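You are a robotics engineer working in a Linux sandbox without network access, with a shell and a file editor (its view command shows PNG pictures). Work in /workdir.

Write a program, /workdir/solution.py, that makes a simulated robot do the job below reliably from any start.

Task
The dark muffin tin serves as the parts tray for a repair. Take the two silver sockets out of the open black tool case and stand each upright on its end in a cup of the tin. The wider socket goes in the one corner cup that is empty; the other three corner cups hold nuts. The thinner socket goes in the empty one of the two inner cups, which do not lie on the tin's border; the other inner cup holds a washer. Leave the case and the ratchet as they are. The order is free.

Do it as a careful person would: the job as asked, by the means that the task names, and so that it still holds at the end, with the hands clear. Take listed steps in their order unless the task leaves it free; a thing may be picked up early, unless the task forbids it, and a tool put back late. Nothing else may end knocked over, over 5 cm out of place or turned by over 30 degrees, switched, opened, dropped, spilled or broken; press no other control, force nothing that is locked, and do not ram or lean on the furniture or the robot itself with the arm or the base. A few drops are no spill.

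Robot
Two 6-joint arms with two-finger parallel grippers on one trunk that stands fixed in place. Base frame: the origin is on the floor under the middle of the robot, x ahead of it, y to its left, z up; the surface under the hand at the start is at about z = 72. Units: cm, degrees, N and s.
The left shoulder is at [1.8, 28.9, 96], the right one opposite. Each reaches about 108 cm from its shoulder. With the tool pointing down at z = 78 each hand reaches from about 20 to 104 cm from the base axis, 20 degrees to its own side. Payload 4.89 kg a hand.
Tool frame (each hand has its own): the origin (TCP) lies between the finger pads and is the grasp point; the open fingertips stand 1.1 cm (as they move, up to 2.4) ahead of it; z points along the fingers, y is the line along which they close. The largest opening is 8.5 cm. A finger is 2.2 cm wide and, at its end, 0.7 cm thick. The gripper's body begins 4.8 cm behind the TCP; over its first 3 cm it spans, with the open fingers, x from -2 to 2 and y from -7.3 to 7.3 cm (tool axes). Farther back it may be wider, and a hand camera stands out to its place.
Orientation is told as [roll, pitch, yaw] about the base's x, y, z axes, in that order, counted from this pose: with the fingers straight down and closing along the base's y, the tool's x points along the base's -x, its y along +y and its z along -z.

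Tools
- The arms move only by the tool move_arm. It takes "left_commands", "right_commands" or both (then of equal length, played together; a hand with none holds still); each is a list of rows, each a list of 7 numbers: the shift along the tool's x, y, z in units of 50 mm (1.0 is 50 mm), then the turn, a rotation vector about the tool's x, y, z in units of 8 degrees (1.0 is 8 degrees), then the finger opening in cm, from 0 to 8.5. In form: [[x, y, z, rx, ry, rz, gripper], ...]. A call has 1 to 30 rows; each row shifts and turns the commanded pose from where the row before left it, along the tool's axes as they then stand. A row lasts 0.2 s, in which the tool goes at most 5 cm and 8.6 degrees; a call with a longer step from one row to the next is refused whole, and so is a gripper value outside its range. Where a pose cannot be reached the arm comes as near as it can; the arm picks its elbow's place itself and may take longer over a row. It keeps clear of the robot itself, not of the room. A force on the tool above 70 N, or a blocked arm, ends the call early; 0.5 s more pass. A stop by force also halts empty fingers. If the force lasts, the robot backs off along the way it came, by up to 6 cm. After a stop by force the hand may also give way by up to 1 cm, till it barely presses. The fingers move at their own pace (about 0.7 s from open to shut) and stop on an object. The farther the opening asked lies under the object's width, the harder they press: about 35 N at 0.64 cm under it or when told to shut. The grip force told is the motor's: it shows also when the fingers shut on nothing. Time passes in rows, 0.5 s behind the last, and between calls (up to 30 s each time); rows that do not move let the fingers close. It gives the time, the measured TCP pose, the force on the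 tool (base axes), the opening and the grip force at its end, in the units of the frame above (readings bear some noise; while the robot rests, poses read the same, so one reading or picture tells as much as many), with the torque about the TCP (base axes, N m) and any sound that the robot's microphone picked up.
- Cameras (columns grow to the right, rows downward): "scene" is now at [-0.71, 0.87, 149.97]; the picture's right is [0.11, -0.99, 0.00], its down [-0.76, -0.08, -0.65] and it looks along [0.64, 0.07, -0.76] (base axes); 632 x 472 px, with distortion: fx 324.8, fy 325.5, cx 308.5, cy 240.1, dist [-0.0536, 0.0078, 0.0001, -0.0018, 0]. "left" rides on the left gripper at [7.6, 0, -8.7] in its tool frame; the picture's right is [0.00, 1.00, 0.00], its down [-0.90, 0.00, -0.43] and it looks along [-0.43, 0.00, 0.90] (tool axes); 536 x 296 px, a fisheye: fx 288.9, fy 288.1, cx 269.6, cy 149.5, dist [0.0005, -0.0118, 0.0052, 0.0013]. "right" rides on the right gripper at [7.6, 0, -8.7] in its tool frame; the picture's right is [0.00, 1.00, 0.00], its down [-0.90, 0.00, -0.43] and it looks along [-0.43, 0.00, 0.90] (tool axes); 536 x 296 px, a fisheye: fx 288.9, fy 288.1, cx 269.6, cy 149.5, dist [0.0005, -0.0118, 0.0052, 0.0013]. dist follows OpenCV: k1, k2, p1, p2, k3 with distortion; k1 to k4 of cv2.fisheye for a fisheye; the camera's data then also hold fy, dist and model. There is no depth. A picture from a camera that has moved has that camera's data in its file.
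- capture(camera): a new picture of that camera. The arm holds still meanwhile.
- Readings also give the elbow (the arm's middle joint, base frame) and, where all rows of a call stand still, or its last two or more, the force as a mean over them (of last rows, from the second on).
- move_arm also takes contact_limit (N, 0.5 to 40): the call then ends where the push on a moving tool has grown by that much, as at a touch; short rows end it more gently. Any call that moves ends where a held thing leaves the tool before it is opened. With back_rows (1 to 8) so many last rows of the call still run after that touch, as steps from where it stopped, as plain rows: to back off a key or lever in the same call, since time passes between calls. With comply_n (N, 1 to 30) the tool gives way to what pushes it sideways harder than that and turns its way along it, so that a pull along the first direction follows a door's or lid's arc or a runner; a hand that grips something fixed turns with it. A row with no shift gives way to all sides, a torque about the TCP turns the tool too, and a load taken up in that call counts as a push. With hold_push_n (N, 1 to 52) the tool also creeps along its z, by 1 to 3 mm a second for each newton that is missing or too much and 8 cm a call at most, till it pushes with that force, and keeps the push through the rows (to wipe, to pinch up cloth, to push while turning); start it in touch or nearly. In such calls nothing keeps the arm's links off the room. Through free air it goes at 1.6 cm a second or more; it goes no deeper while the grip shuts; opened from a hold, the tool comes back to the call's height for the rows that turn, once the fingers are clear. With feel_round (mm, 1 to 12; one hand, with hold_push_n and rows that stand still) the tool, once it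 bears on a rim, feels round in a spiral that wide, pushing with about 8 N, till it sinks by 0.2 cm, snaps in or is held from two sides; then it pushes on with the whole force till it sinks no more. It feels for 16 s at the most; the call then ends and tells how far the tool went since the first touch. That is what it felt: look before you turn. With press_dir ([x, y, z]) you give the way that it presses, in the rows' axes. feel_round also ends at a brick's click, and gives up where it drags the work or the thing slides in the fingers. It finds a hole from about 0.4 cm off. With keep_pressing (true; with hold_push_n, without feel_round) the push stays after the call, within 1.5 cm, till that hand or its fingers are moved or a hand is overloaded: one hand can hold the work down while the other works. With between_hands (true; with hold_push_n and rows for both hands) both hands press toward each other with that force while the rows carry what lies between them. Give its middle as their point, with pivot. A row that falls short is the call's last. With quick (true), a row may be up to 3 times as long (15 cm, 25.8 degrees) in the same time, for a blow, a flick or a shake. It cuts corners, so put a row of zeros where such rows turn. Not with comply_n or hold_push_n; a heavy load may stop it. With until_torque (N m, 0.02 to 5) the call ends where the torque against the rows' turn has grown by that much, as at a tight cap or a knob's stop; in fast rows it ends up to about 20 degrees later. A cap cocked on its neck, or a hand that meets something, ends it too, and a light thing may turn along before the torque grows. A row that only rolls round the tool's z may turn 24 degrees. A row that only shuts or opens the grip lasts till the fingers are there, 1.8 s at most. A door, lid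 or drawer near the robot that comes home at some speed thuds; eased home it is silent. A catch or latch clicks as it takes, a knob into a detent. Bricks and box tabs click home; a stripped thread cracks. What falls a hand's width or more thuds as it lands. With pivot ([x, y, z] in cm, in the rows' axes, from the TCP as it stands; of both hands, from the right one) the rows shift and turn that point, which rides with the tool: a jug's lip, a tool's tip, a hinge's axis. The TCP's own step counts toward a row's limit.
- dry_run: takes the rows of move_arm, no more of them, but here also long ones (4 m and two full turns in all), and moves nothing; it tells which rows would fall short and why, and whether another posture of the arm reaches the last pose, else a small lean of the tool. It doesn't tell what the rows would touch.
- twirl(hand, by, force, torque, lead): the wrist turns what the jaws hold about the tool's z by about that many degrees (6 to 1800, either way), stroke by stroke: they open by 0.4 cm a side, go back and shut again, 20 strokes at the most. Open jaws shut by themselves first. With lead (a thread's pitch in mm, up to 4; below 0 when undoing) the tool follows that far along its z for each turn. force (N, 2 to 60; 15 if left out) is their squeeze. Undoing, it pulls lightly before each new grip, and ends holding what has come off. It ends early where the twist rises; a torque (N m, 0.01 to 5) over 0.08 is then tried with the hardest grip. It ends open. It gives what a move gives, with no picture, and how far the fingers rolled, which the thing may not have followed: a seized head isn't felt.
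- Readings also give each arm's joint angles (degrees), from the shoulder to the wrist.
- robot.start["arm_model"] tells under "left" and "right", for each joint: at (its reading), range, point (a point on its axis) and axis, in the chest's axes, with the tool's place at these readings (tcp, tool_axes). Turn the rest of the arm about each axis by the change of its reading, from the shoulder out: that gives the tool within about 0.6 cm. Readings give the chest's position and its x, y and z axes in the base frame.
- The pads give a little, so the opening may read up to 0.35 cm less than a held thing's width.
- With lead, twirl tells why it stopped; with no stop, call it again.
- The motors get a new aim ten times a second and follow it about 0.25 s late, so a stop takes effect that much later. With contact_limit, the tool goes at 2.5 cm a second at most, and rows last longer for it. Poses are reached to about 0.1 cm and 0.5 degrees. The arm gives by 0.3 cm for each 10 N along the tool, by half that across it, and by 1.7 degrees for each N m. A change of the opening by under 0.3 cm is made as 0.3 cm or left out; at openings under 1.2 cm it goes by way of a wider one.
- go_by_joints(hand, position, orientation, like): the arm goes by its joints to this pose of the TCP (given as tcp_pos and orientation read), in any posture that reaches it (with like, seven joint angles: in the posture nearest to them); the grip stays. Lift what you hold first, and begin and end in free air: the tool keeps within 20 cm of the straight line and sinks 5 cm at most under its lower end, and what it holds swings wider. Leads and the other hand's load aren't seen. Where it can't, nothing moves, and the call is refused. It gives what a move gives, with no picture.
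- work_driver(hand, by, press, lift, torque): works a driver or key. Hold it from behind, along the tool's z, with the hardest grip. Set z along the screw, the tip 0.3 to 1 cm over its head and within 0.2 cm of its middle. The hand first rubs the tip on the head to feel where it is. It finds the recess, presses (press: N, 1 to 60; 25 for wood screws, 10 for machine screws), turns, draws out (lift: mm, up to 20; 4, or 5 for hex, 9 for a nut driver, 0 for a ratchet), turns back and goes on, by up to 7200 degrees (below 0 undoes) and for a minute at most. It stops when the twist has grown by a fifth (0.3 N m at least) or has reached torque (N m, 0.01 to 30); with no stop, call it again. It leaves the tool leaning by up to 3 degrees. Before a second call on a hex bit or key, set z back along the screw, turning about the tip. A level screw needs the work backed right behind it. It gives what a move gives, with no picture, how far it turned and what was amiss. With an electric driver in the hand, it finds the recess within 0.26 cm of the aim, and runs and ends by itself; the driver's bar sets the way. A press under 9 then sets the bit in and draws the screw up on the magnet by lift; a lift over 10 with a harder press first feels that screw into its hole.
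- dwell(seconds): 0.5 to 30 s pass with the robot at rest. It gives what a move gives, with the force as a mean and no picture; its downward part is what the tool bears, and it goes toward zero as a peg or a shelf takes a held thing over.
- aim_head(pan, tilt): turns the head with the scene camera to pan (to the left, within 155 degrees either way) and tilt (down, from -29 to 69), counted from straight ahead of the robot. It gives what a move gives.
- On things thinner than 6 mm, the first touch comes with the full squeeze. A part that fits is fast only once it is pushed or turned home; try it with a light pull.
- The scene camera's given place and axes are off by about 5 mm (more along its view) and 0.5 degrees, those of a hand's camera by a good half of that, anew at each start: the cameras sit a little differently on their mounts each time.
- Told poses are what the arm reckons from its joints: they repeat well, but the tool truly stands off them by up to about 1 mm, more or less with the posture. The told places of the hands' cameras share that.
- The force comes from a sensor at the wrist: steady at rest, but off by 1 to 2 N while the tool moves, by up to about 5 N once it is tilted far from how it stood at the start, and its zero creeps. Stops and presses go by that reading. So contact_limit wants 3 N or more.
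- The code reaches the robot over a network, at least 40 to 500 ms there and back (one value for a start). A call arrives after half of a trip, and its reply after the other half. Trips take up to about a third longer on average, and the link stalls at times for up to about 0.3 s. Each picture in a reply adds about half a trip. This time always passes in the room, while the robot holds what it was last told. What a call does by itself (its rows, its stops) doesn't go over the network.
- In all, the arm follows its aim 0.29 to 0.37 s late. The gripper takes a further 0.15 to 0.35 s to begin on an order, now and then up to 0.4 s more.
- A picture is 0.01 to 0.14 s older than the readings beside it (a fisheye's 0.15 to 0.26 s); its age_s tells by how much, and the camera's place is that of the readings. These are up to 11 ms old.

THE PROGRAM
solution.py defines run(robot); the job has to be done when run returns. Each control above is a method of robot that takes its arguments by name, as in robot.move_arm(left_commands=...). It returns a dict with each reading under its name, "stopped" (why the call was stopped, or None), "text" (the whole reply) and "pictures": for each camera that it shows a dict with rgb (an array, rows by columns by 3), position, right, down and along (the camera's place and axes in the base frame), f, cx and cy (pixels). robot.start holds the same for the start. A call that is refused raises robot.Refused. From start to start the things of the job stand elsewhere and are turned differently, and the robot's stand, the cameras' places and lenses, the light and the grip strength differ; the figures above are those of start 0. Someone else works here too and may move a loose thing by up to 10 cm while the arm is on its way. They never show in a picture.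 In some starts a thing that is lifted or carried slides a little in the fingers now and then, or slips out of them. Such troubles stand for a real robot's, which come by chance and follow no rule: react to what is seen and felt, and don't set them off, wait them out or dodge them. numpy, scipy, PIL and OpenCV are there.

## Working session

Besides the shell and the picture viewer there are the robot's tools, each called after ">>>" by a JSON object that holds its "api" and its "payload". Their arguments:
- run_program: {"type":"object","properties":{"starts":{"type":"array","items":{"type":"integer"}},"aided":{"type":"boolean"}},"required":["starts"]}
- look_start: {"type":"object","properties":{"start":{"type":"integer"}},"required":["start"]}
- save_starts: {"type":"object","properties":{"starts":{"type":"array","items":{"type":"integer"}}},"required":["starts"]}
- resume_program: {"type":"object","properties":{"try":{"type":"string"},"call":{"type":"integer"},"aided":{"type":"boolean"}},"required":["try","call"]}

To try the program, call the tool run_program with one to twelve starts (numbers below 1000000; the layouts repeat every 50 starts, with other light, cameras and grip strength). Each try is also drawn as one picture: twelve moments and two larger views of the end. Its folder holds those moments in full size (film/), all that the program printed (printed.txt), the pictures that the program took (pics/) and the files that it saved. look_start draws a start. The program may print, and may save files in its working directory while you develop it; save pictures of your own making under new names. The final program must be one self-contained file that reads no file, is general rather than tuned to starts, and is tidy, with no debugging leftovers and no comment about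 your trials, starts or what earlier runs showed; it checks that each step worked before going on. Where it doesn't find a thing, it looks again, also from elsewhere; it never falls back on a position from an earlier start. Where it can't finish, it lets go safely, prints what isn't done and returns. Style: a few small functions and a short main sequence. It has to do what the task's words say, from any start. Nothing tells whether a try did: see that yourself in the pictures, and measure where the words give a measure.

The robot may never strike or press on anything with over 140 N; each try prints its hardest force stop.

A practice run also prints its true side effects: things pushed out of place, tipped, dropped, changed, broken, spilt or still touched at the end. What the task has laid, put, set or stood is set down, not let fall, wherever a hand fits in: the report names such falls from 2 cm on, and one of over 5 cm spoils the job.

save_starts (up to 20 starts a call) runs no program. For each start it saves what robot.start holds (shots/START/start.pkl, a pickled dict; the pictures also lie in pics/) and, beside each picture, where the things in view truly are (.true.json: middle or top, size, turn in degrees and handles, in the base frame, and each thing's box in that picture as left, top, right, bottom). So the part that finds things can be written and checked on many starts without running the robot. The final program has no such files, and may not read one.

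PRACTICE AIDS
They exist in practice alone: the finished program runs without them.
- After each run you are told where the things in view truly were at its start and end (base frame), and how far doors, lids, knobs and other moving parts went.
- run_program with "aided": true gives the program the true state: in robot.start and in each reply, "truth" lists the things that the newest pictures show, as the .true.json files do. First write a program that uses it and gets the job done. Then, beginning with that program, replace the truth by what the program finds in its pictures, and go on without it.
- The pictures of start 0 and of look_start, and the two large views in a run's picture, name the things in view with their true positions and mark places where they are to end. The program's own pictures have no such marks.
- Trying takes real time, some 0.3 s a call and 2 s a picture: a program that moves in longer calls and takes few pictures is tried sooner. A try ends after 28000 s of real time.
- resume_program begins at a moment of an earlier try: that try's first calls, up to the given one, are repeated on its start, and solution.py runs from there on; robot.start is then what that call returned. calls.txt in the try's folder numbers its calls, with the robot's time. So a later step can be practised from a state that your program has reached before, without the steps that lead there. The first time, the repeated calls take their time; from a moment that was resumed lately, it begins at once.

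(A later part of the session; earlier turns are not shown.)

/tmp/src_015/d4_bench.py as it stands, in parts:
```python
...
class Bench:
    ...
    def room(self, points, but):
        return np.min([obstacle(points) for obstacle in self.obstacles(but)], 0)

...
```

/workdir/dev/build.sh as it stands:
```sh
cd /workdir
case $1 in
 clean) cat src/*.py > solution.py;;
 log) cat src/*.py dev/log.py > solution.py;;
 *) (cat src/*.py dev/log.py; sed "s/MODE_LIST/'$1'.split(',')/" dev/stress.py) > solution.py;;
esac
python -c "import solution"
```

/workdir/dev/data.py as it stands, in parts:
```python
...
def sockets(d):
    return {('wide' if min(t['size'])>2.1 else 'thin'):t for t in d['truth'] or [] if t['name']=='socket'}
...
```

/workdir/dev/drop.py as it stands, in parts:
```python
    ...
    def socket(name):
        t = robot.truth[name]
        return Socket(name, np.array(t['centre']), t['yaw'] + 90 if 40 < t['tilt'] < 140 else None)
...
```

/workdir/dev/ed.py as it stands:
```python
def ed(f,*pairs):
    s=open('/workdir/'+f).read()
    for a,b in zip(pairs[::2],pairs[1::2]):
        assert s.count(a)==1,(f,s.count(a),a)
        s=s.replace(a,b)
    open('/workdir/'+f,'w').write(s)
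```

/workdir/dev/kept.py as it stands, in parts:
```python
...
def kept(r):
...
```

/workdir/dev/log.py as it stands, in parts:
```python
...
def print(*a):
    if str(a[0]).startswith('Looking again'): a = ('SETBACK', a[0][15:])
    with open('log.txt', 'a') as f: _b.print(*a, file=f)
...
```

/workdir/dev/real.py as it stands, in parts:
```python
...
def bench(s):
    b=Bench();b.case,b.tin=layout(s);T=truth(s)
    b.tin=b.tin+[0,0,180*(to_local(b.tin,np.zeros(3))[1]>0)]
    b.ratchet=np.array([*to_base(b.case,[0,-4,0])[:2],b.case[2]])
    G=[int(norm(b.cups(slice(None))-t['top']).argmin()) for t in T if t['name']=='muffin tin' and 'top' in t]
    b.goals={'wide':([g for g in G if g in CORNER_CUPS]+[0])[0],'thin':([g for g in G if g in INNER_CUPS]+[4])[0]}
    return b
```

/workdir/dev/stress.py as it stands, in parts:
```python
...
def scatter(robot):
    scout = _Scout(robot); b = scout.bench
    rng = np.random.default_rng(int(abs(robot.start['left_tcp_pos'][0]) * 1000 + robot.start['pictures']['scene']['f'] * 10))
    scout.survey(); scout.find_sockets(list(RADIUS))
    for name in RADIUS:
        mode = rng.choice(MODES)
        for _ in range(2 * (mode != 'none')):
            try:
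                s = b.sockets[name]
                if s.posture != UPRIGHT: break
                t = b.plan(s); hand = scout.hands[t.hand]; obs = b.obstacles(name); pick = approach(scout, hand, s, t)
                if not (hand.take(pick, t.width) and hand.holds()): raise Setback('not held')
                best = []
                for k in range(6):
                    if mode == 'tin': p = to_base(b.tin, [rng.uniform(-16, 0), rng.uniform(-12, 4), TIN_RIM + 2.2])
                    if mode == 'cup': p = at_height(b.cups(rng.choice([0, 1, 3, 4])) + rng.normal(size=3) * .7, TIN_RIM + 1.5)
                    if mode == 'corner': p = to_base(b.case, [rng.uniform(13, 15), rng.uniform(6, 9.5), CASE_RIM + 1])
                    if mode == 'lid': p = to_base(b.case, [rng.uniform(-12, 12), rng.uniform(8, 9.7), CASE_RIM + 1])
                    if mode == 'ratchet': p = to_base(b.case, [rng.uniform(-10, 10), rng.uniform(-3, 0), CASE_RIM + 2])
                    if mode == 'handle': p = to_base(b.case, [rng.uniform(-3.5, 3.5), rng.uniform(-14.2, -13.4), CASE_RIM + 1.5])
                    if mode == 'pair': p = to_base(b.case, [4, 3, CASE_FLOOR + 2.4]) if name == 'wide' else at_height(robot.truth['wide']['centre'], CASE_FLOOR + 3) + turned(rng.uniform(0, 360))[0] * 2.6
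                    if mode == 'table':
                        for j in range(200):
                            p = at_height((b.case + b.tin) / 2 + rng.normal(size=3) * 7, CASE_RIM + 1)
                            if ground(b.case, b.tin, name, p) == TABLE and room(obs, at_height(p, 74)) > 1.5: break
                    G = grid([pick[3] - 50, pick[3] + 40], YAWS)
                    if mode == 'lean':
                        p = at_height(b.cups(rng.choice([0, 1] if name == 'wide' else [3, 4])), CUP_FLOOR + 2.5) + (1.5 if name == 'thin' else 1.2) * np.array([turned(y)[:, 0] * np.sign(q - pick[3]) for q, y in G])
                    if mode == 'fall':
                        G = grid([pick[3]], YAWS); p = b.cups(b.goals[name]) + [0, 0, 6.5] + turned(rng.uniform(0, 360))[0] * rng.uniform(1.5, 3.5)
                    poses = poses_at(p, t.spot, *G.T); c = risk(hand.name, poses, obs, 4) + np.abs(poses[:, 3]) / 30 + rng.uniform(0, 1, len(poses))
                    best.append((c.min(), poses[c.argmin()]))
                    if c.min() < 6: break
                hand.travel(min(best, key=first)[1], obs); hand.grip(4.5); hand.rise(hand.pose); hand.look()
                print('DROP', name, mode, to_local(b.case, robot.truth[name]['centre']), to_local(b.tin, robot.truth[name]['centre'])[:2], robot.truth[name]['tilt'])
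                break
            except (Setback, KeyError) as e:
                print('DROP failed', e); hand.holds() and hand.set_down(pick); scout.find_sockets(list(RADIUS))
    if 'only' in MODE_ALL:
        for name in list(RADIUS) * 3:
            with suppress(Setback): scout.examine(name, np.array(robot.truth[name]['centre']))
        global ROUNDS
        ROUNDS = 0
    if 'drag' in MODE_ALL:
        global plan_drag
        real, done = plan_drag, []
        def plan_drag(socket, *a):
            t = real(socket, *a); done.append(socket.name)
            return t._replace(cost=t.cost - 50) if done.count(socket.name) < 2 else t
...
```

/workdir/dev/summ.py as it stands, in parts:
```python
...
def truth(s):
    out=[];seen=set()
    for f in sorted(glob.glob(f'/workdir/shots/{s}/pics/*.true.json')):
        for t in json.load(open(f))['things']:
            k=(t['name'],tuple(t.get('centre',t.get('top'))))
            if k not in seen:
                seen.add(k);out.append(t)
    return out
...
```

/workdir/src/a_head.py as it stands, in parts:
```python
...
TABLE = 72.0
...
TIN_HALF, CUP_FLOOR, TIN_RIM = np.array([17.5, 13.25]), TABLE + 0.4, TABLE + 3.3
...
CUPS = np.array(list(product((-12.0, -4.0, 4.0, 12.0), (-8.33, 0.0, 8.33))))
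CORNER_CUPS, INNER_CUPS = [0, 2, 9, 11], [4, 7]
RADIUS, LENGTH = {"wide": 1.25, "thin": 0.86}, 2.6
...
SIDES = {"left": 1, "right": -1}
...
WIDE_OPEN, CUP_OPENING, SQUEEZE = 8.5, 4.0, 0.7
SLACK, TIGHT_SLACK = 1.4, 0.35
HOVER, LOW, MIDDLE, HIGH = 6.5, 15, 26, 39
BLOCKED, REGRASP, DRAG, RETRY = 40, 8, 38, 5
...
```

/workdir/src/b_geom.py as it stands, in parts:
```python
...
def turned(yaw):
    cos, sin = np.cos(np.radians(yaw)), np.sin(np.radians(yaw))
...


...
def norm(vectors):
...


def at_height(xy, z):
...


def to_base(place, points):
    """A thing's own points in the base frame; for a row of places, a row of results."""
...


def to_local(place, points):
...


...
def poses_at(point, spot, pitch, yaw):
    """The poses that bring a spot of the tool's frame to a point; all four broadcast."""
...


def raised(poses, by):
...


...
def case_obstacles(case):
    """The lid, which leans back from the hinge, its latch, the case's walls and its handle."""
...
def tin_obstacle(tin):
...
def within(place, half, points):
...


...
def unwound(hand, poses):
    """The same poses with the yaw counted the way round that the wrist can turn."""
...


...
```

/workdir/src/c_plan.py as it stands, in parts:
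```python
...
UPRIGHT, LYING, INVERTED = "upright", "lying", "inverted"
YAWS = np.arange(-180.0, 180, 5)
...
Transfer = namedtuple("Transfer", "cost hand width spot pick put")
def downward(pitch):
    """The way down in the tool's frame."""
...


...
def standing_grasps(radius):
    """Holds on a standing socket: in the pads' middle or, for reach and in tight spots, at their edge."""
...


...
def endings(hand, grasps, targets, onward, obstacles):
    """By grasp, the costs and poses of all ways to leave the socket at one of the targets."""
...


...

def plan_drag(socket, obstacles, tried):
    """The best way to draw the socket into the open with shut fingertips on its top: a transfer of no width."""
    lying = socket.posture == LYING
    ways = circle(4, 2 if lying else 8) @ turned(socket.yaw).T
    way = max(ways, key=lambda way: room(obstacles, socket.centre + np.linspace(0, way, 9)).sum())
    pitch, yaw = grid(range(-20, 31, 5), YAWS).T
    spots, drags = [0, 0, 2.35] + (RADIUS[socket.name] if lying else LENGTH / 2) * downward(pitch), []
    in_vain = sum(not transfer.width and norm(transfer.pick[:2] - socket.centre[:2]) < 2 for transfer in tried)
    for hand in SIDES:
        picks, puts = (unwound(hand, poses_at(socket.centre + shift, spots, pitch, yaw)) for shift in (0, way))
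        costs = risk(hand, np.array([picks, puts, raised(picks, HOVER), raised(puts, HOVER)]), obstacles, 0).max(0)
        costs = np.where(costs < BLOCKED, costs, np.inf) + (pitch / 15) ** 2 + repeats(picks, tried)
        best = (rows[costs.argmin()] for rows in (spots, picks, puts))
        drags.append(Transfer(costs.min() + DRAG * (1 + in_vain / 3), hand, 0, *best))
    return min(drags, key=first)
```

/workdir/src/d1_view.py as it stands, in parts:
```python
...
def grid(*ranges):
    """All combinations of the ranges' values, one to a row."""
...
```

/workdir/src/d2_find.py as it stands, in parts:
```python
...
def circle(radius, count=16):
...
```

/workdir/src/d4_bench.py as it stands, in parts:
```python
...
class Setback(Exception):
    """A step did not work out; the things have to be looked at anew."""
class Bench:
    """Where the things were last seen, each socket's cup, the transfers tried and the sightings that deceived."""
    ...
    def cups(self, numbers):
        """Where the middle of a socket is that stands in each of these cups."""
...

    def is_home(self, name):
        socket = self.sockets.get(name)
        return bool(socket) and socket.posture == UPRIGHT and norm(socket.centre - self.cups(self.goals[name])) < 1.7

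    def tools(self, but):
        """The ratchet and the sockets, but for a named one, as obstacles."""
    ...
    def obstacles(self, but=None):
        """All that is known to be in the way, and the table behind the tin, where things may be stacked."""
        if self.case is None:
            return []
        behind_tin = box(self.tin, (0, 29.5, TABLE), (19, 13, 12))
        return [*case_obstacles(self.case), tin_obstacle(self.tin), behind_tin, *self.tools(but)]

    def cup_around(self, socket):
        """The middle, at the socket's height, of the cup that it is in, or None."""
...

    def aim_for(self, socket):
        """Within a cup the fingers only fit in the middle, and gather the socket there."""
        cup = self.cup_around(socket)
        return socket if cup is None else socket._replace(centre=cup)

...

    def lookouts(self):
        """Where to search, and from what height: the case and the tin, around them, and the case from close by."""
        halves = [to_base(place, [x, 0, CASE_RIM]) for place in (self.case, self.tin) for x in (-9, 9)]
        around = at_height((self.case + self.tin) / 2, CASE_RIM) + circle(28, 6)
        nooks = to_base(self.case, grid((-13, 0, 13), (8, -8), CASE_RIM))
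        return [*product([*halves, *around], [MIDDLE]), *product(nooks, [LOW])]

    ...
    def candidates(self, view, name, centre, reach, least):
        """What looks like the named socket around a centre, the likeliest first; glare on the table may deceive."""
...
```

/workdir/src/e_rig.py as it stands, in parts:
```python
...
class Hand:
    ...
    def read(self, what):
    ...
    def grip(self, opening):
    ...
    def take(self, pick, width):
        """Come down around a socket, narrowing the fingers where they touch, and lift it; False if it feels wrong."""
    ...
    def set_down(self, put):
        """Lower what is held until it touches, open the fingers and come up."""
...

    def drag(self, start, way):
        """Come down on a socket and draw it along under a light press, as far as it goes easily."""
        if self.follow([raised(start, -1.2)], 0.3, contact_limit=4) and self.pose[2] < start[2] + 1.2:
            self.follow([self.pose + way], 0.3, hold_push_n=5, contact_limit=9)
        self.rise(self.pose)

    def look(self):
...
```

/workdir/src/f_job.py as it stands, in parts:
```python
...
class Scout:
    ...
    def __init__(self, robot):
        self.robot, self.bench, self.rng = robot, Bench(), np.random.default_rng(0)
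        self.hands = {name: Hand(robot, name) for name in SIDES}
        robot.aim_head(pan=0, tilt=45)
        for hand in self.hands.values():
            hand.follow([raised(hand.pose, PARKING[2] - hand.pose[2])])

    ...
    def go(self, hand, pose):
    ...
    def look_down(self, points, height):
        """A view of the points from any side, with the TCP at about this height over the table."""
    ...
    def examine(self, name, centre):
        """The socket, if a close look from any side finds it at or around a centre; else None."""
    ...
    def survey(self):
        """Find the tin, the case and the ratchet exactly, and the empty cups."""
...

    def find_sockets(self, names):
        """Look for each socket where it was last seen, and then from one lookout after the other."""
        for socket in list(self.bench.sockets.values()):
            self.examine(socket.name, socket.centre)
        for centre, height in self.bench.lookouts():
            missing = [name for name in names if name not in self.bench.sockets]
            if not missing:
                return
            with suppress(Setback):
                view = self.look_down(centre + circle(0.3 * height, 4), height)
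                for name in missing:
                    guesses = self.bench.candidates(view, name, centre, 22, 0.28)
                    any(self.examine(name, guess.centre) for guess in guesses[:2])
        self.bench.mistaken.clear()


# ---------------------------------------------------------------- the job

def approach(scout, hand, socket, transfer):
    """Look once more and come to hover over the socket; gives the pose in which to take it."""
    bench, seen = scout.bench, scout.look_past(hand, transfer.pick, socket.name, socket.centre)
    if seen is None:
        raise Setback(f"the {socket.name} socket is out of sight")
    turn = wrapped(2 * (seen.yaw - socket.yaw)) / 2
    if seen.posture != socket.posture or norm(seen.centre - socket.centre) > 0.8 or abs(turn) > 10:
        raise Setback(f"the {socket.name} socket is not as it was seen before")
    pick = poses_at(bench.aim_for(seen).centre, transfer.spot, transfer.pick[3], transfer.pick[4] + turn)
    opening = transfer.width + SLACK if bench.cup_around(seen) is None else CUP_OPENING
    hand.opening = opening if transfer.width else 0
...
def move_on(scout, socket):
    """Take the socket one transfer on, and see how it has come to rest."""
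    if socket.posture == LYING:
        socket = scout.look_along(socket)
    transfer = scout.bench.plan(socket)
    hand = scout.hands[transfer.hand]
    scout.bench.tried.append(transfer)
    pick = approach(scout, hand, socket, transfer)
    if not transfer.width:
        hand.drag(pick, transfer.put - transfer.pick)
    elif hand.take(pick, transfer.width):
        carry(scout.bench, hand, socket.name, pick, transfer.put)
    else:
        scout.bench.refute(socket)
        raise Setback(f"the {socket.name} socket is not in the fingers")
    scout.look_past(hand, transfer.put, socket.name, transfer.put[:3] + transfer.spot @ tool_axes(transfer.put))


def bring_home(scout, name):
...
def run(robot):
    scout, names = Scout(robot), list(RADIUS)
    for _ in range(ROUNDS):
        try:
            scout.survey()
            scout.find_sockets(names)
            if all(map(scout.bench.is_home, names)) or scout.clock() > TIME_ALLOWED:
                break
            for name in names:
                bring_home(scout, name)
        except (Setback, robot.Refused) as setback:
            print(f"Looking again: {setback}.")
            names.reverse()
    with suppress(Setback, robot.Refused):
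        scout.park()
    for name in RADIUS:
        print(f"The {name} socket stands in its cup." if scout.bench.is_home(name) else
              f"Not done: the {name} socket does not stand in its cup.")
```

```bash
cd /workdir; python - <<'E'
import sys; sys.path.insert(0,'dev')
from ed import ed
ed('src/a_head.py','CORNER_CUPS, INNER_CUPS = [0, 2, 9, 11], [4, 7]','CORNER_CUPS, INNER_CUPS, END_CUPS = [0, 2, 9, 11], [4, 7], [1, 10]',
 'SLACK, TIGHT_SLACK = 1.4, 0.35','SLACK, TIGHT_SLACK, DRAG_LENGTH = 1.4, 0.35, 4')
ed('src/c_plan.py','''def plan_drag(socket, obstacles, tried):
    """The best way to draw the socket into the open with shut fingertips on its top: a transfer of no width."""
    lying = socket.posture == LYING
    ways = circle(4, 2 if lying else 8) @ turned(socket.yaw).T
    way = max(ways, key=lambda way: room(obstacles, socket.centre + np.linspace(0, way, 9)).sum())
    pitch, yaw = grid(range(-20, 31, 5), YAWS).T
    spots, drags = [0, 0, 2.35] + (RADIUS[socket.name] if lying else LENGTH / 2) * downward(pitch), []
    in_vain = sum(not transfer.width and norm(transfer.pick[:2] - socket.centre[:2]) < 2 for transfer in tried)
    for hand in SIDES:
        picks, puts = (unwound(hand, poses_at(socket.centre + shift, spots, pitch, yaw)) for shift in (0, way))
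''','''def drags(centre, height, way, obstacles, tried):
    """Each hand's best way to draw a thing along with shut fingertips on its top, at a height over its centre."""
    pitch, yaw = grid(range(-20, 31, 5), YAWS).T
    spots = [0, 0, 2.35] + height * downward(pitch)
    in_vain = sum(not transfer.width and norm(transfer.pick[:2] - centre[:2]) < 2 for transfer in tried)
    for hand in SIDES:
        picks, puts = (unwound(hand, poses_at(centre + shift, spots, pitch, yaw)) for shift in (0, way))
''','''        drags.append(Transfer(costs.min() + DRAG * (1 + in_vain / 3), hand, 0, *best))
    return min(drags, key=first)
''','''        yield Transfer(costs.min() + DRAG * (1 + in_vain / 3), hand, 0, *best)


def plan_drag(socket, obstacles, tried):
    """The best way to draw the socket into the open: a transfer of no width."""
    height, count = (RADIUS[socket.name], 2) if socket.posture == LYING else (LENGTH / 2, 8)
    ways = circle(DRAG_LENGTH, count) @ turned(socket.yaw).T
    way = max(ways, key=lambda way: room(obstacles, socket.centre + np.linspace(0, way, 9)).sum())
    return min(drags(socket.centre, height, way, obstacles, tried), key=first)
''')
ed('src/d4_bench.py','''    def lookouts(self):''','''    def plan_uncovering(self):
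        """The drag that takes the tin, by a spare cup, a little farther from the case."""
        away = turned(self.tin[2])[:, 0] * -np.sign(to_local(self.tin, self.case)[0])
        return min((drag for floor in at_height(self.cups(END_CUPS), CUP_FLOOR)
                    for drag in drags(floor + away, 0, DRAG_LENGTH * away, self.obstacles(), [])), key=first)

    def lookouts(self):''')
ed('src/f_job.py','''        self.robot, self.bench, self.rng = robot, Bench(), np.random.default_rng(0)
''','''        self.robot, self.bench, self.rng, self.searches = robot, Bench(), np.random.default_rng(0), 0
''','''        for centre, height in self.bench.lookouts():
            missing = [name for name in names if name not in self.bench.sockets]
            if not missing:
                return
            with suppress(Setback):
                view = self.look_down(centre + circle(0.3 * height, 4), height)
                for name in missing:
                    guesses = self.bench.candidates(view, name, centre, 22, 0.28)
                    any(self.examine(name, guess.centre) for guess in guesses[:2])
        self.bench.mistaken.clear()
''','''        for centre, height in self.bench.lookouts():
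            if not self.bench.missing():
                return
            with suppress(Setback):
                view = self.look_down(centre + circle(0.3 * height, 4), height)
                for name in self.bench.missing():
                    guesses = self.bench.candidates(view, name, centre, 22, 0.28)
                    any(self.examine(name, guess.centre) for guess in guesses[:2])
        self.bench.mistaken.clear()
        if self.bench.missing() and self.bench.tried:
            self.searches += 1
            if self.searches == 2:
                self.uncover()

    def uncover(self):
        """Draw the tin a little aside: a socket that fell may have rolled under its edge."""
        drag = self.bench.plan_uncovering()
        hand = self.hands[drag.hand]
        if drag.cost < np.inf:
            hand.opening = 0
            self.go(hand, raised(drag.pick, HOVER))
            hand.drag(drag.pick, drag.put - drag.pick)
            raise Setback("a socket may lie where the tin's edge was")
''','def find_sockets(self, names):','def find_sockets(self):','scout.find_sockets(names)','scout.find_sockets()',
'''    elif hand.take(pick, transfer.width):
''','''    elif hand.take(pick, transfer.width):
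        scout.bench.mistaken.clear()
''')
ed('src/d4_bench.py','''    def is_home(self, name):''','''    def missing(self):
        return [name for name in RADIUS if name not in self.sockets]

    def is_home(self, name):''')
E
sh dev/build.sh clean; cat > dev/t45.py <<'E'
exec(open('/workdir/dev/kept.py').read());exec(open('/workdir/dev/real.py').read())
near={}
for s in range(50):
    b=bench(s);d=b.plan_uncovering();way=(d.put-d.pick)[:3]
    for t in truth(s):
        c=t.get('centre') or t.get('middle')
        if c is not None and t['name'] not in ('socket','nut','washer','muffin tin','tool case','ratchet','tool case lid'):
            l=to_local(b.tin,np.array(c,float))
            if 0<l[0]<50 and abs(l[1])<35:near[t['name']]=(l[:2].round(0).tolist(),t.get('size'))
    def ends():return [min(endings(h,standing_grasps(RADIUS[n]),b.cups(b.goals[n]),0,b.obstacles())[0].min() for h in SIDES) for n in RADIUS]
    e0=ends();l=to_local(b.tin,d.pick[:3])[0];cl=to_local(b.tin,b.case)[0];b.tin=b.tin+way;e1=ends()
    print(s,'%.0f %s %.0f'%(d.cost-DRAG,d.hand[0],l),*(['CASE+'] if cl>0 else []),'%.0f>%.0f'%(max(e0),max(e1)),end=' | ')
print();print(near)
E
python dev/t45.py
```

```text
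0 inf l -11 6>5 | 1 inf l -11 5>5 | 2 inf l -11 5>5 | 3 inf l -11 5>5 | 4 inf l -11 5>5 | 5 inf l -11 5>5 | 6 inf l -11 5>5 | 7 inf l -11 5>5 | 8 inf l -11 5>5 | 9 inf l -11 5>5 | 10 inf l -11 5>5 | 11 inf l -11 5>5 | 12 inf l -11 5>5 | 13 inf l -11 5>5 | 14 inf l -12 5>5 | 15 inf l -11 5>5 | 16 inf l -11 5>5 | 17 inf l -12 5>5 | 18 inf l -11 5>5 | 19 inf l -11 5>5 | 20 inf l -11 5>5 | 21 inf l -11 5>5 | 22 inf l -11 5>5 | 23 inf l -11 5>5 | 24 inf l -10 5>5 | 25 inf l -11 5>5 | 26 inf l -11 5>5 | 27 inf l -11 5>5 | 28 inf l -11 5>5 | 29 inf l -11 5>5 | 30 inf l -11 5>5 | 31 inf l -11 5>5 | 32 inf l -11 5>5 | 33 inf l -11 5>5 | 34 inf l -11 5>5 | 35 inf l -11 5>5 | 36 inf l -11 5>5 | 37 inf l -11 5>5 | 38 inf l -11 5>5 | 39 inf l -11 5>5 | 40 inf l -12 5>5 | 41 inf l -11 5>5 | 42 inf l -11 5>5 | 43 inf l -11 5>5 | 44 inf l -11 5>5 | 45 inf l -11 5>5 | 46 inf l -11 5>5 | 47 inf l -11 5>5 | 48 inf l -11 5>5 | 49 inf l -11 5>5 | 
{'poker set box': ([2.0, 30.0], [31.0, 20.0, 5.6]), 'photo frames box': ([2.0, 30.0], [37.0, 26.0, 3.4]), 'shelf kit box': ([1.0, 30.0], [38.0, 27.0, 3.4]), 'lease page': ([35.0, 27.0], None)}
```

```bash
cd /workdir; python - <<'E'
import sys; sys.path.insert(0,'dev')
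from ed import ed
ed('src/d4_bench.py','''        """All that is known to be in the way, and the table behind the tin, where things may be stacked."""''',
'''        """All known things but a named one, and the table behind the tin, where things may be stacked."""''',
'''        return [*case_obstacles(self.case), tin_obstacle(self.tin), behind_tin, *self.tools(but)]
''','''        tin = [] if but == "tin" else [tin_obstacle(self.tin)]
        return [*case_obstacles(self.case), *tin, behind_tin, *self.tools(but)]
''','DRAG_LENGTH * away, self.obstacles(), [])','DRAG_LENGTH * away, self.obstacles("tin"), [])')
ed('dev/stress.py','scout.survey(); scout.find_sockets(list(RADIUS))','scout.survey(); scout.find_sockets()','hand.set_down(pick); scout.find_sockets(list(RADIUS))','hand.set_down(pick); scout.find_sockets()')
E
sh dev/build.sh clean; python dev/t45.py | head -1; grep -n capture keep/183/calls.txt | awk '$2>960 && $2<1100 {printf "%s %s | ", $1,$2}'
```

```text
0 0 r 13 6>5 | 1 0 r 13 5>5 | 2 0 r 13 5>5 | 3 0 r 13 5>5 | 4 0 r 13 5>5 | 5 0 r 13 5>5 | 6 0 r 13 5>5 | 7 0 r 13 5>5 | 8 0 r 13 5>5 | 9 0 r 13 5>5 | 10 0 r 13 5>5 | 11 0 r 13 5>5 | 12 0 r 13 5>5 | 13 0 r 13 5>5 | 14 0 r 13 5>5 | 15 0 r 13 5>5 | 16 0 r 13 5>5 | 17 0 r 13 5>5 | 18 0 r 13 5>5 | 19 0 r 13 5>5 | 20 0 r 13 5>5 | 21 0 r 13 5>5 | 22 0 r 13 5>5 | 23 0 r 13 5>5 | 24 2 r -11 5>5 | 25 0 r 13 5>5 | 26 0 r 13 5>5 | 27 0 r 13 5>5 | 28 0 r 13 5>5 | 29 0 r 13 5>5 | 30 0 r 13 5>5 | 31 0 r 13 5>5 | 32 0 r 13 5>5 | 33 0 r 13 5>5 | 34 0 r 13 5>5 | 35 0 r 13 5>5 | 36 0 r 13 5>5 | 37 0 r 13 5>5 | 38 0 r 13 5>5 | 39 0 r 13 5>5 | 40 0 r 13 5>5 | 41 0 r 13 5>5 | 42 0 r 13 5>5 | 43 0 r 13 5>5 | 44 0 r 13 5>5 | 45 0 r 13 5>5 | 46 0 r 13 5>5 | 47 0 r 13 5>5 | 48 0 r 13 5>5 | 49 0 r 13 5>5 | 
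300:300 967.9 | 302:302 979.8 | 310:310 1001.0 | 312:312 1008.6 | 315:315 1018.0 | 318:318 1027.7 | 320:320 1030.7 | 322:322 1036.3 | 324:324 1043.7 | 327:327 1054.7 | 329:329 1058.4 | 331:331 1067.0 | 335:335 1082.1 | 337:337 1090.4 | 340:340 1099.3 | 
```

```bash
cd /workdir; cat > dev/resume.py <<'E'
_bi = Bench.__init__
def _init(self):
    _bi(self); self.goals = {'wide': 0, 'thin': 4}; self.tried = [Transfer(0, 'left', 1, np.zeros(3), np.zeros(5), np.zeros(5))]
Bench.__init__ = _init
E
sh dev/build.sh log; cat dev/resume.py >> solution.py; echo "TIME_ALLOWED = 2100" >> solution.py; python -c "import solution"
```

```text
(no output)
```

>>> {"api": "resume_program", "payload": {"try": "027_start183", "call": 314, "aided": true}}

```text
start 183: the program ran to its end; ended at 2182 s after 377 calls; force stops 0; side effects: none; picture: runs/033_start183/film.png
truly, at the start (base frame, cm): socket middle [87.2, 2.7, 74.1], turned -81.0 degrees; muffin tin top [66.7, -17.0, 72.4], turned -90.0 degrees; socket middle [84.2, 21.5, 74.1], turned -81.0 degrees; muffin tin top [75.0, -25.0, 72.4], turned -90.0 degrees; tool case middle [77.1, 14.3, 74.2], turned -81.0 degrees; ratchet middle [75.3, 14.0, 74.4], turned -81.0 degrees; muffin tin middle [75.0, -29.0, 73.6], turned -90.0 degrees; washer middle [75.0, -33.0, 72.5], turned -90.0 degrees; nut middle [66.7, -41.0, 72.8], turned -90.0 degrees; nut middle [83.3, -41.0, 72.8], turned -90.0 degrees; nut middle [83.3, -17.0, 72.8], turned -90.0 degrees; tool case lid middle [94.3, 17.2, 88.3], turned to 100.0 degrees (shut 0.0, open 100.0); printer cable middle [72.7, 54.3, 72.3]; charging cable middle [88.7, 43.7, 72.3]; poker set box middle [105.0, -30.5, 81.6], turned -88.0 degrees; photo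 frames box middle [105.0, -30.5, 77.1], turned -92.0 degrees
truly, at the end (base frame, cm): socket middle [67.2, -17.3, 73.6], turned 161.0 degrees; muffin tin top [66.9, -18.1, 72.4], turned -91.0 degrees; socket middle [83.2, 20.2, 74.1], turned -134.0 degrees; muffin tin top [75.2, -26.1, 72.4], turned -91.0 degrees; tool case middle [77.1, 14.3, 74.2], turned -81.0 degrees; ratchet middle [75.2, 14.0, 74.4], turned -80.0 degrees
truly, parts that move: tool case lid turns from 0 (shut) to 100 (open) degrees: 100 at the start, 100 to 100 on the way, 100 at the end; test page button slides from 0 (shut) to 2 (open) mm: -0 at the start, -0 to -0 on the way, -0 at the end; paper tray slides from 0 (shut) to 225 (open) mm: 0 at the start, 0 to 0 on the way, 0 at the end; scanner lid turns from 0 (shut) to 80 (open) degrees: -0 at the start, -0 to -0 on the way, -0 at the end; copy button slides from 0 (shut) to 2 (open) mm: -0 at the start, -0 to -0 on the way, -0 at the end; printer power button slides from 0 (shut) to 2 (open) mm: -0 at the start, -0 to -0 on the way, -0 at the end
```

```bash
cd /workdir; grep -n uncover runs/033_start183/log.txt | cut -c1-260; python dev/brief.py runs/033_start183 | cut -c1-150 | grep -v '^[0-9.]* take'
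```

```text
307:    1705.3 ['uncover', 'go', 'travel'] r 15 [75.18, -41.91, 81.34] [0.0, -0.1, -10.0] F [-0.5, -0.4, -0.9] gap 0.0 25.1 
308:    1710.8 ['find_sockets', 'uncover', 'drag'] r 28 [75.17, -41.94, 74.75] [0.0, -0.1, -9.9] F [-0.3, -0.1, 0.2] gap 0.0 20.8 ["stopped in row 24 (right hand): the force on the tool changed by as much as was asked; the commanded pose now lies on the row's 
309:    1711.9 ['find_sockets', 'uncover', 'drag'] r 16 [75.19, -42.11, 74.78] [0.0, 0.0, -10.0] F [-0.5, -0.2, -0.6] gap 0.0 24.9 ["stopped in row 3 (right hand): the force on the tool changed by as much as was asked; the commanded pose now lies on the row's 
313:    1714.5 ['uncover', 'drag', 'rise'] r 9 [75.19, -42.07, 81.25] [0.0, -0.1, -9.9] F [-0.1, -0.3, -1.5] gap 0.0 24.7 
== runs/033_start183
T PLAN thin [78.0 -10.7 72.8] lying yaw=198.0 loc [24.8 -5.3] cost=34.1 right 2.6 pick=[77.4 -9.0 74.9 30 108] put=[80.5 19.8 75.7 30 180] 7.9s
SETBACK the thin is out of sight.
T PLAN thin [78.0 -11.1 72.8] lying yaw=194.0 loc [25.2 -5.4] cost=53.6 left 2.6 pick=[77.5 -9.0 74.8 40 104] put=[83.7 8.4 75.6 40 115] 7.2s
SETBACK the thin is out of sight.
SETBACK the thin is not seen to stand in its cup.
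1710.8 [find_sockets uncover drag] r 28 [75.1 -41.9 74.7] [0.0 -0.1 -9.9] F [-0.3 -0.1 0.2] gap 0.0 20.8 [" 24 right hand: asked
1711.9 [find_sockets uncover drag] r 16 [75.1 -42.1 74.7] [0.0 0.0 -10.0] F [-0.5 -0.2 -0.6] gap 0.0 24.9 [" 3 right hand: asked
      TRUTH muffin tin [75.0, -29.2, 73.6] -90.0 tilt 0
SETBACK a may lie where the tins edge was.
T PLAN thin [77.8 -10.8 72.8] lying yaw=195.0 loc [25.0 -5.5] cost=30.7 left 2.6 pick=[77.4 -9.4 74.8 -20 -75] put=[80.8 19.9 75.6 -20 -0] 7.6s
      TRUTH washer [75.1, -34.1, 72.5] -91.0 tilt 0
SLIP 1908.8 carry travel] l 21 [80.8 19.9 82.1] [-0.3 -19.8 0.2] 
      TRUTH thin [77.1, 19.5, 73.6] -163.0 tilt 90
T PLAN thin [77.0 19.2 73.6] lying yaw=286.0 loc [-4.9 -1.3] cost=21.1 left 2.6 pick=[77.7 19.4 75.4 0 16] put=[83.1 19.7 75.4 0 -0] 8.2s
      TRUTH thin [82.3, 19.7, 73.6] 179.0 tilt 90
F PLAN thin [82.0 19.6 73.6] lying yaw=273.0 loc [-4.5 3.7] cost=9.6 left 1.7 pick=[82.1 18.4 75.2 55 -87] put=[74.5 -25.1 75.3 -16.5 -60] 7.8s
      TRUTH thin [82.1, 19.7, 73.6] -177.0 tilt 90
SLIP 2039.1 take rise] l 9 [82.1 18.4 80.3] [0.0 55.0 -87.2] F [1
      TRUTH thin [83.2, 20.2, 74.1] -134.0 tilt 180
SETBACK the thin has slipped.
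F PLAN wide [67.7 -18.2 73.6] lying yaw=76.0 loc [30.6 -16.7] cost=30.6 left 2.5 pick=[67.0 -17.6 75.6 10 76] put=[83.1 15.0 76.0 10 -95] 7.4s
      TRUTH wide [67.0, -18.0, 73.6] 164.0 tilt 90
SLIP 2127.4 take rise] l 9 [67.0 -17.6 80.3] [-0.2 10.1 73.8] F [
      TRUTH wide [67.2, -17.3, 73.6] 161.0 tilt 90
SETBACK the wide has slipped.
Not done: the wide does not stand in its cup.
Not done: the thin does not stand in its cup.
```

```bash
cd /workdir; sed -n 309,312p runs/033_start183/log.txt | cut -c130-700; grep -n "CAND.*wide" runs/033_start183/log.txt | sed -E 's/Socket|name=|centre=|array|np.float64|posture=//g' | cut -c1-80; grep -n -E "TRUTH (muffin|washer)|'take'" runs/033_start183/log.txt | head -12 | cut -c1-170; grep -h "'drag'\]" runs/02[0-6]*/log.txt runs/01*/log.txt 2>/dev/null | cut -c1-165 | tail -12
```

```text
stopped in row 3 (right hand): the force on the tool changed by as much as was asked; the commanded pose now lies on the row's line, as far along as t"]



30:CAND [('wide', ([ 78.02, -10.29,  73.25]), 'lying', yaw=(16.0))] 0.3s
42:CAND [('wide', ([ 66.82, -17.07,  73.7 ]), 'upright', yaw=0)] 0.7s
45:CAND [('wide', ([ 66.75, -17.14,  73.7 ]), 'upright', yaw=0)] 0.4s
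72:CAND [('wide', ([ 66.75, -17.25,  73.7 ]), 'upright', yaw=0)] 0.4s
117:CAND [('wide', ([ 66.78, -17.1 ,  73.7 ]), 'upright', yaw=0)] 0.4s
210:CAND [('wide', ([ 66.85, -17.25,  73.7 ]), 'upright', yaw=0)] 0.4s
328:CAND [('wide', ([ 66.82, -17.35,  73.7 ]), 'upright', yaw=0)] 0.4s
424:CAND [('wide', ([ 67.51, -18.3 ,  73.65]), 'lying', yaw=(76.0))] 0.4s
488:CAND [('wide', ([ 67.72, -18.28,  73.65]), 'lying', yaw=(76.0))] 0.3s
501:CAND [('wide', ([ 68.05, -18.5 ,  73.65]), 'lying', yaw=(74.0))] 0.4s
538:CAND [('wide', ([ 67.37, -17.36,  73.65]), 'lying', yaw=(73.0))] 0.5s
311:      TRUTH washer [75.0, -33.2, 72.5] -90.0 tilt 0
312:      TRUTH muffin tin [75.0, -29.2, 73.6] -90.0 tilt 0
400:    1900.1 ['move_on', 'take'] l 16 [77.38, -9.29, 74.85] [-0.3, -19.9, -72.7] F [-0.7, -0.2, -0.5] gap 4.0 0.1 
401:    1901.7 ['move_on', 'take', 'grip'] l 1 [77.39, -9.29, 74.86] [-0.3, -19.9, -73.2] F [-0.1, 0.0, 0.0] gap 2.6 19.1 
402:    1904.3 ['move_on', 'take', 'rise'] l 9 [77.35, -9.31, 81.44] [0.3, -20.0, -72.9] F [-0.4, 0.6, -1.1] gap 2.6 18.6 
405:      TRUTH muffin tin [75.1, -30.1, 73.6] -91.0 tilt 0
406:      TRUTH washer [75.1, -34.1, 72.5] -91.0 tilt 0
444:    1993.0 ['move_on', 'take'] l 15 [77.8, 19.71, 75.39] [0.2, 0.0, 16.9] F [0.0, 0.1, 0.0] gap 4.09 0.0 
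445:    1994.5 ['move_on', 'take', 'grip'] l 1 [77.79, 19.71, 75.39] [0.2, 0.0, 16.9] F [0.1, 0.1, 0.2] gap 2.6 19.7 
446:    1997.2 ['move_on', 'take', 'rise'] l 9 [77.76, 19.73, 81.99] [-0.3, 0.1, 16.9] F [0.1, 0.1, -0.7] gap 2.6 20.2 
468:    2035.2 ['move_on', 'take'] l 16 [82.16, 18.42, 75.35] [-0.1, 55.1, -87.2] F [1.2, -0.5, 0.4] gap 3.19 0.0 
469:    2037.4 ['move_on', 'take', 'grip'] l 1 [82.16, 18.41, 75.35] [-0.1, 55.1, -86.7] F [1.0, -0.1, 1.0] gap 1.61 20.5 
    1090.2 ['move_on', 'drag'] r 28 [85.44, -4.52, 77.14] [0.1, 29.7, -90.0] F [-2.1, 1.0, 1.2] gap 0.0 20.9 ["stopped in row 23 (right hand): the force on the tool 
    1092.0 ['move_on', 'drag'] r 16 [84.36, -4.47, 77.08] [-0.2, 29.7, -90.0] F [-3.8, 0.7, -0.5] gap 0.0 16.1 ["stopped in row 6 (right hand): the force on the tool
    1334.7 ['move_on', 'drag'] r 28 [84.9, -3.84, 78.49] [0.1, -20.0, 89.9] F [-2.3, 1.0, 1.6] gap 0.0 19.7 ["stopped in row 19 (right hand): the force on the tool c
    504.5 ['move_on', 'drag'] l 28 [85.93, 1.97, 77.76] [0.0, -5.0, 4.9] F [-0.3, 0.2, 1.1] gap 0.0 30.1 ["stopped in row 25 (left hand): the force on the tool chang
    506.7 ['move_on', 'drag'] l 16 [86.0, 0.79, 77.76] [0.0, -5.0, 4.9] F [-0.4, -0.3, 0.5] gap 0.0 30.6 ["stopped in row 7 (left hand): the force on the tool change
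    538.3 ['move_on', 'drag'] l 28 [80.01, 12.94, 77.48] [0.3, 0.0, -10.0] F [-1.2, 0.4, 3.7] gap 0.0 27.9 ["stopped in row 25 (left hand): the force on the tool cha
    539.7 ['move_on', 'drag'] l 16 [80.65, 13.29, 77.46] [-0.2, -0.1, -10.1] F [0.2, -1.2, 0.5] gap 0.0 26.7 ["stopped in row 5 (left hand): the force on the tool ch
    293.7 ['move_on', 'drag'] l 28 [73.91, 9.82, 77.53] [-0.1, -0.1, -12.9] F [0.1, 0.2, 1.2] gap 0.0 22.8 ["stopped in row 25 (left hand): the force on the tool cha
    298.2 ['move_on', 'drag'] l 16 [77.05, 12.25, 77.54] [-0.1, -0.2, -13.0] F [-0.5, 0.1, 0.9] gap 0.0 23.0 ["stopped in row 16 (left hand): the force on the tool c
    280.9 ['move_on', 'drag'] r 28 [79.98, 16.72, 77.72] [0.3, -20.1, 60.2] F [1.0, -1.3, 0.1] gap 0.0 25.6 ["stopped in row 23 (right hand): the force on the tool c
    284.8 ['move_on', 'drag'] r 16 [81.24, 20.53, 77.72] [-0.4, -19.9, 59.9] F [-0.2, -2.5, 3.7] gap 0.0 21.5 
    1471.5 ['move_on', 'drag'] l 26 [69.24, -0.71, 77.02] [-0.1, -10.2, -69.9] F [1.1, 0.1, 0.2] gap 0.0 21.8 
```

```bash
cd /workdir; python - <<'E'
import sys; sys.path.insert(0,'dev')
from ed import ed
ed('src/d4_bench.py','''    def plan_uncovering(self):
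        """The drag that takes the tin, by a spare cup, a little farther from the case."""
        away = turned(self.tin[2])[:, 0] * -np.sign(to_local(self.tin, self.case)[0])
''','''    def plan_uncovering(self, point):
        """The drag that takes the tin, by a spare cup, a little farther from a point."""
        local = to_local(self.tin, point)[:2]
        axis = np.argmax(np.abs(local) - TIN_HALF)
        away = -np.sign(local[axis]) * turned(self.tin[2])[:, axis]
''','''    def aim_for(self, socket):''','''    def is_under_tin(self, socket):
        near = within(self.tin, TIN_HALF + 1.5, socket.centre)
        return near and socket.centre[2] < TIN_RIM and self.cup_around(socket) is None

    def aim_for(self, socket):''')
ed('src/e_rig.py','''    def drag(self, start, way):
        """Come down on a socket and draw it along under a light press, as far as it goes easily."""''','''    def drag(self, start, way, force):
        """Come down on a thing and draw it along under a light press, as far as it goes with this force (N)."""''','contact_limit=9)','contact_limit=force)')
ed('src/f_job.py','''        self.robot, self.bench, self.rng, self.searches = robot, Bench(), np.random.default_rng(0), 0
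''','''        self.robot, self.bench, self.rng = robot, Bench(), np.random.default_rng(0)
        self.tin_is_shifted = False
''','''        self.bench.mistaken.clear()
        if self.bench.missing() and self.bench.tried:
            self.searches += 1
            if self.searches == 2:
                self.uncover()

    def uncover(self):
        """Draw the tin a little aside: a socket that fell may have rolled under its edge."""
        drag = self.bench.plan_uncovering()
        hand = self.hands[drag.hand]
        if drag.cost < np.inf:
            hand.opening = 0
            self.go(hand, raised(drag.pick, HOVER))
            hand.drag(drag.pick, drag.put - drag.pick)
            raise Setback("a socket may lie where the tin's edge was")
''','''        if self.bench.missing() and self.bench.tried and not self.bench.mistaken:
            self.uncover(self.bench.case)
        self.bench.mistaken.clear()

    def uncover(self, point):
        """Draw the tin a little away from a point, once at most: a socket that falls can roll under its edge."""
        drag = self.bench.plan_uncovering(point)
        hand = self.hands[drag.hand]
        if drag.cost < np.inf and not self.tin_is_shifted:
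            hand.opening = 0
            self.go(hand, raised(drag.pick, HOVER))
            self.tin_is_shifted = True
            hand.drag(drag.pick, drag.put - drag.pick, force=20)
            raise Setback("the tin had to be drawn aside")
''','hand.drag(pick, transfer.put - transfer.pick)','hand.drag(pick, transfer.put - transfer.pick, force=10)')
ed('dev/stress.py',"""                    if mode == 'table':
""","""                    if mode == 'under': p = to_base(b.tin, [-19.6, rng.uniform(-11, 6), TABLE + 1.9])
                    if mode == 'table':
""","""                    if mode == 'lean':
""","""                    if mode == 'under': G = grid([pick[3] - 42, pick[3] + 42], YAWS); G = G[np.abs(np.cos(np.radians(G[:, 1] - b.tin[2]))) < .5]
                    if mode == 'lean':
""","""robot.truth[name]['tilt'])
                break
""","""robot.truth[name]['tilt'])
                if mode == 'under':
                    l = to_local(b.tin, robot.truth[name]['centre']); b.sockets.pop(name)
                    d = b.plan_uncovering(to_base(b.tin, [30, 0, 0])); h = scout.hands[d.hand]; h.opening = 0; scout.go(h, raised(d.pick, HOVER))
                    h.drag(d.pick, (d.put - d.pick) / 4 * np.clip(-16.2 - l[0], 0, 6), 20); h.look(); b.tried.append(t); print('DROP under', to_local(np.array([*robot.truth['muffin tin']['centre'][:2], b.tin[2]]), robot.truth[name]['centre']))
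                break
""","mode = rng.choice(MODES)","mode = rng.choice(MODES)\n        if mode == 'under' and name == 'wide':\n            with suppress(Setback): bring_home(scout, name)\n            continue")
E
sh dev/build.sh under
```

```text
(no output)
```

>>> {"api": "run_program", "payload": {"starts": [42,47], "aided": true}}

```text
start 42: the program ran to its end; ended at 406 s after 128 calls; force stops 0; side effects: none; picture: runs/034_start42/film.png
truly, at the start (base frame, cm): socket middle [69.5, 26.6, 74.1], turned 101.0 degrees; muffin tin top [66.7, -17.0, 72.4], turned -90.0 degrees; socket middle [73.0, 8.0, 74.1], turned 101.0 degrees; muffin tin top [75.0, -25.0, 72.4], turned -90.0 degrees; tool case middle [79.9, 15.3, 74.2], turned 101.0 degrees; ratchet middle [81.7, 15.6, 74.4], turned 101.0 degrees; tool case lid middle [62.7, 12.1, 88.3], turned to 100.0 degrees (shut 0.0, open 100.0); muffin tin middle [75.0, -29.0, 73.6], turned -90.0 degrees; washer middle [75.0, -33.0, 72.5], turned -90.0 degrees; nut middle [66.7, -41.0, 72.8], turned -90.0 degrees; nut middle [83.3, -41.0, 72.8], turned -90.0 degrees; nut middle [83.3, -17.0, 72.8], turned -90.0 degrees; poker set box middle [105.0, -30.5, 81.6], turned -88.0 degrees; printer cable middle [72.7, 54.3, 72.3]; charging cable middle [88.7, 43.7, 72.3]; photo frames box middle [105.0, -30.5, 77.1], turned -92.0 degrees
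truly, at the end (base frame, cm): socket middle [65.9, -17.8, 73.7], turned 171.0 degrees; muffin tin top [66.1, -17.8, 72.4], turned -88.0 degrees; socket middle [75.0, -26.1, 73.7], turned -120.0 degrees; muffin tin top [74.7, -25.5, 72.4], turned -88.0 degrees; tool case middle [79.9, 15.3, 74.2], turned 101.0 degrees; ratchet middle [81.7, 15.6, 74.4], turned 101.0 degrees
truly, parts that move: tool case lid turns from 0 (shut) to 100 (open) degrees: 100 at the start, 100 to 100 on the way, 100 at the end; test page button slides from 0 (shut) to 2 (open) mm: -0 at the start, -0 to -0 on the way, -0 at the end; paper tray slides from 0 (shut) to 225 (open) mm: 0 at the start, 0 to 0 on the way, 0 at the end; scanner lid turns from 0 (shut) to 80 (open) degrees: -0 at the start, -0 to -0 on the way, -0 at the end; copy button slides from 0 (shut) to 2 (open) mm: -0 at the start, -0 to -0 on the way, -0 at the end

start 47: the program ran to its end; ended at 345 s after 114 calls; force stops 0; side effects: none; picture: runs/034_start47/film.png
truly, at the start (base frame, cm): socket middle [94.6, -0.6, 74.1], turned -103.0 degrees; muffin tin top [71.7, -17.0, 72.4], turned -90.0 degrees; socket middle [98.9, 17.9, 74.1], turned -103.0 degrees; muffin tin top [80.0, -25.0, 72.4], turned -90.0 degrees; tool case middle [89.6, 14.0, 74.2], turned -103.0 degrees; ratchet middle [87.8, 14.4, 74.4], turned -103.0 degrees; nut middle [71.7, -41.0, 72.8], turned -90.0 degrees; muffin tin middle [80.0, -29.0, 73.6], turned -90.0 degrees; washer middle [80.0, -33.0, 72.5], turned -90.0 degrees
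truly, at the end (base frame, cm): socket middle [71.9, -18.6, 73.7], turned -118.0 degrees; muffin tin top [71.9, -18.6, 72.4], turned -90.0 degrees; socket middle [80.7, -26.9, 73.7], turned -167.0 degrees; muffin tin top [80.3, -26.5, 72.4], turned -90.0 degrees; tool case middle [89.6, 14.0, 74.2], turned -103.0 degrees; ratchet middle [87.8, 14.4, 74.4], turned -103.0 degrees
truly, parts that move: tool case lid turns from 0 (shut) to 100 (open) degrees: 100 at the start, 100 to 100 on the way, 100 at the end; test page button slides from 0 (shut) to 2 (open) mm: -0 at the start, -0 to -0 on the way, -0 at the end; scanner lid turns from 0 (shut) to 80 (open) degrees: -0 at the start, -0 to -0 on the way, -0 at the end; paper tray slides from 0 (shut) to 225 (open) mm: 0 at the start, 0 to 0 on the way, 0 at the end
```

```bash
cd /workdir; for s in 42 47; do python dev/brief.py -q runs/034_start$s | cut -c1-130; grep -E "TRUTH muffin" runs/034_start$s/log.txt | cut -c1-80;  grep -E "uncover', 'drag'\]" runs/034_start$s/log.txt | cut -c1-150; done
```

```text
== runs/034_start42
      TRUTH muffin tin [74.9, -29.4, 73.6] -88.0 tilt 0
DROP thin under [-20.4 17.5 72.8 ] [-20.0 -10.3] 90
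238.8 [scatter drag] r 28 [74.6 -39.9 76.4] [0.1 0.0 -5.0] F [0.1 -0.2 0.2] gap 0.0 27.0 [" 19 right hand: asked
      TRUTH washer [75.0, -33.3, 72.5] -88.0 tilt 0
DROP under [-20.5 -10.5 72.8 ]
The wide stands in its cup.
The thin stands in its cup.
      TRUTH muffin tin [74.9, -29.4, 73.6] -88.0 tilt 0
      TRUTH muffin tin [74.8, -29.5, 73.6] -88.0 tilt 0
== runs/034_start47
      TRUTH thin [74.9, -7.6, 72.8] -92.0 tilt 90
DROP thin under [24.7 -11.4 72.8 ] [-21.2 -4.5] 90
165.6 [scatter drag] r 28 [79.6 -39.7 77.6] [-0.1 0.1 -5.0] F [-0.2 -0.4 1.6] gap 0.0 18.8 [" 15 right hand: asked
      TRUTH washer [80.4, -34.4, 72.5] -90.0 tilt 0
DROP under [-22.8 -5.3 72.8 ]
The wide stands in its cup.
The thin stands in its cup.
      TRUTH muffin tin [80.4, -30.4, 73.6] -90.0 tilt 0
```

```bash
cd /workdir; python - <<'E'
import sys; sys.path.insert(0,'dev')
from ed import ed
ed('src/d4_bench.py','drags(floor + away, 0,','drags(floor + away / 2, 0,')
ed('dev/stress.py',"l = to_local(b.tin, robot.truth[name]['centre']); b.sockets.pop(name)","scout.survey(); l = to_local(b.tin, robot.truth[name]['centre']); b.sockets.pop(name)","hand.grip(4.5); hand.rise","hand.grip(4.5 if mode != 'under' else 2.5); hand.rise")
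E
sh dev/build.sh under; awk 'length>120' src/*.py
```

```text
(no output)
```

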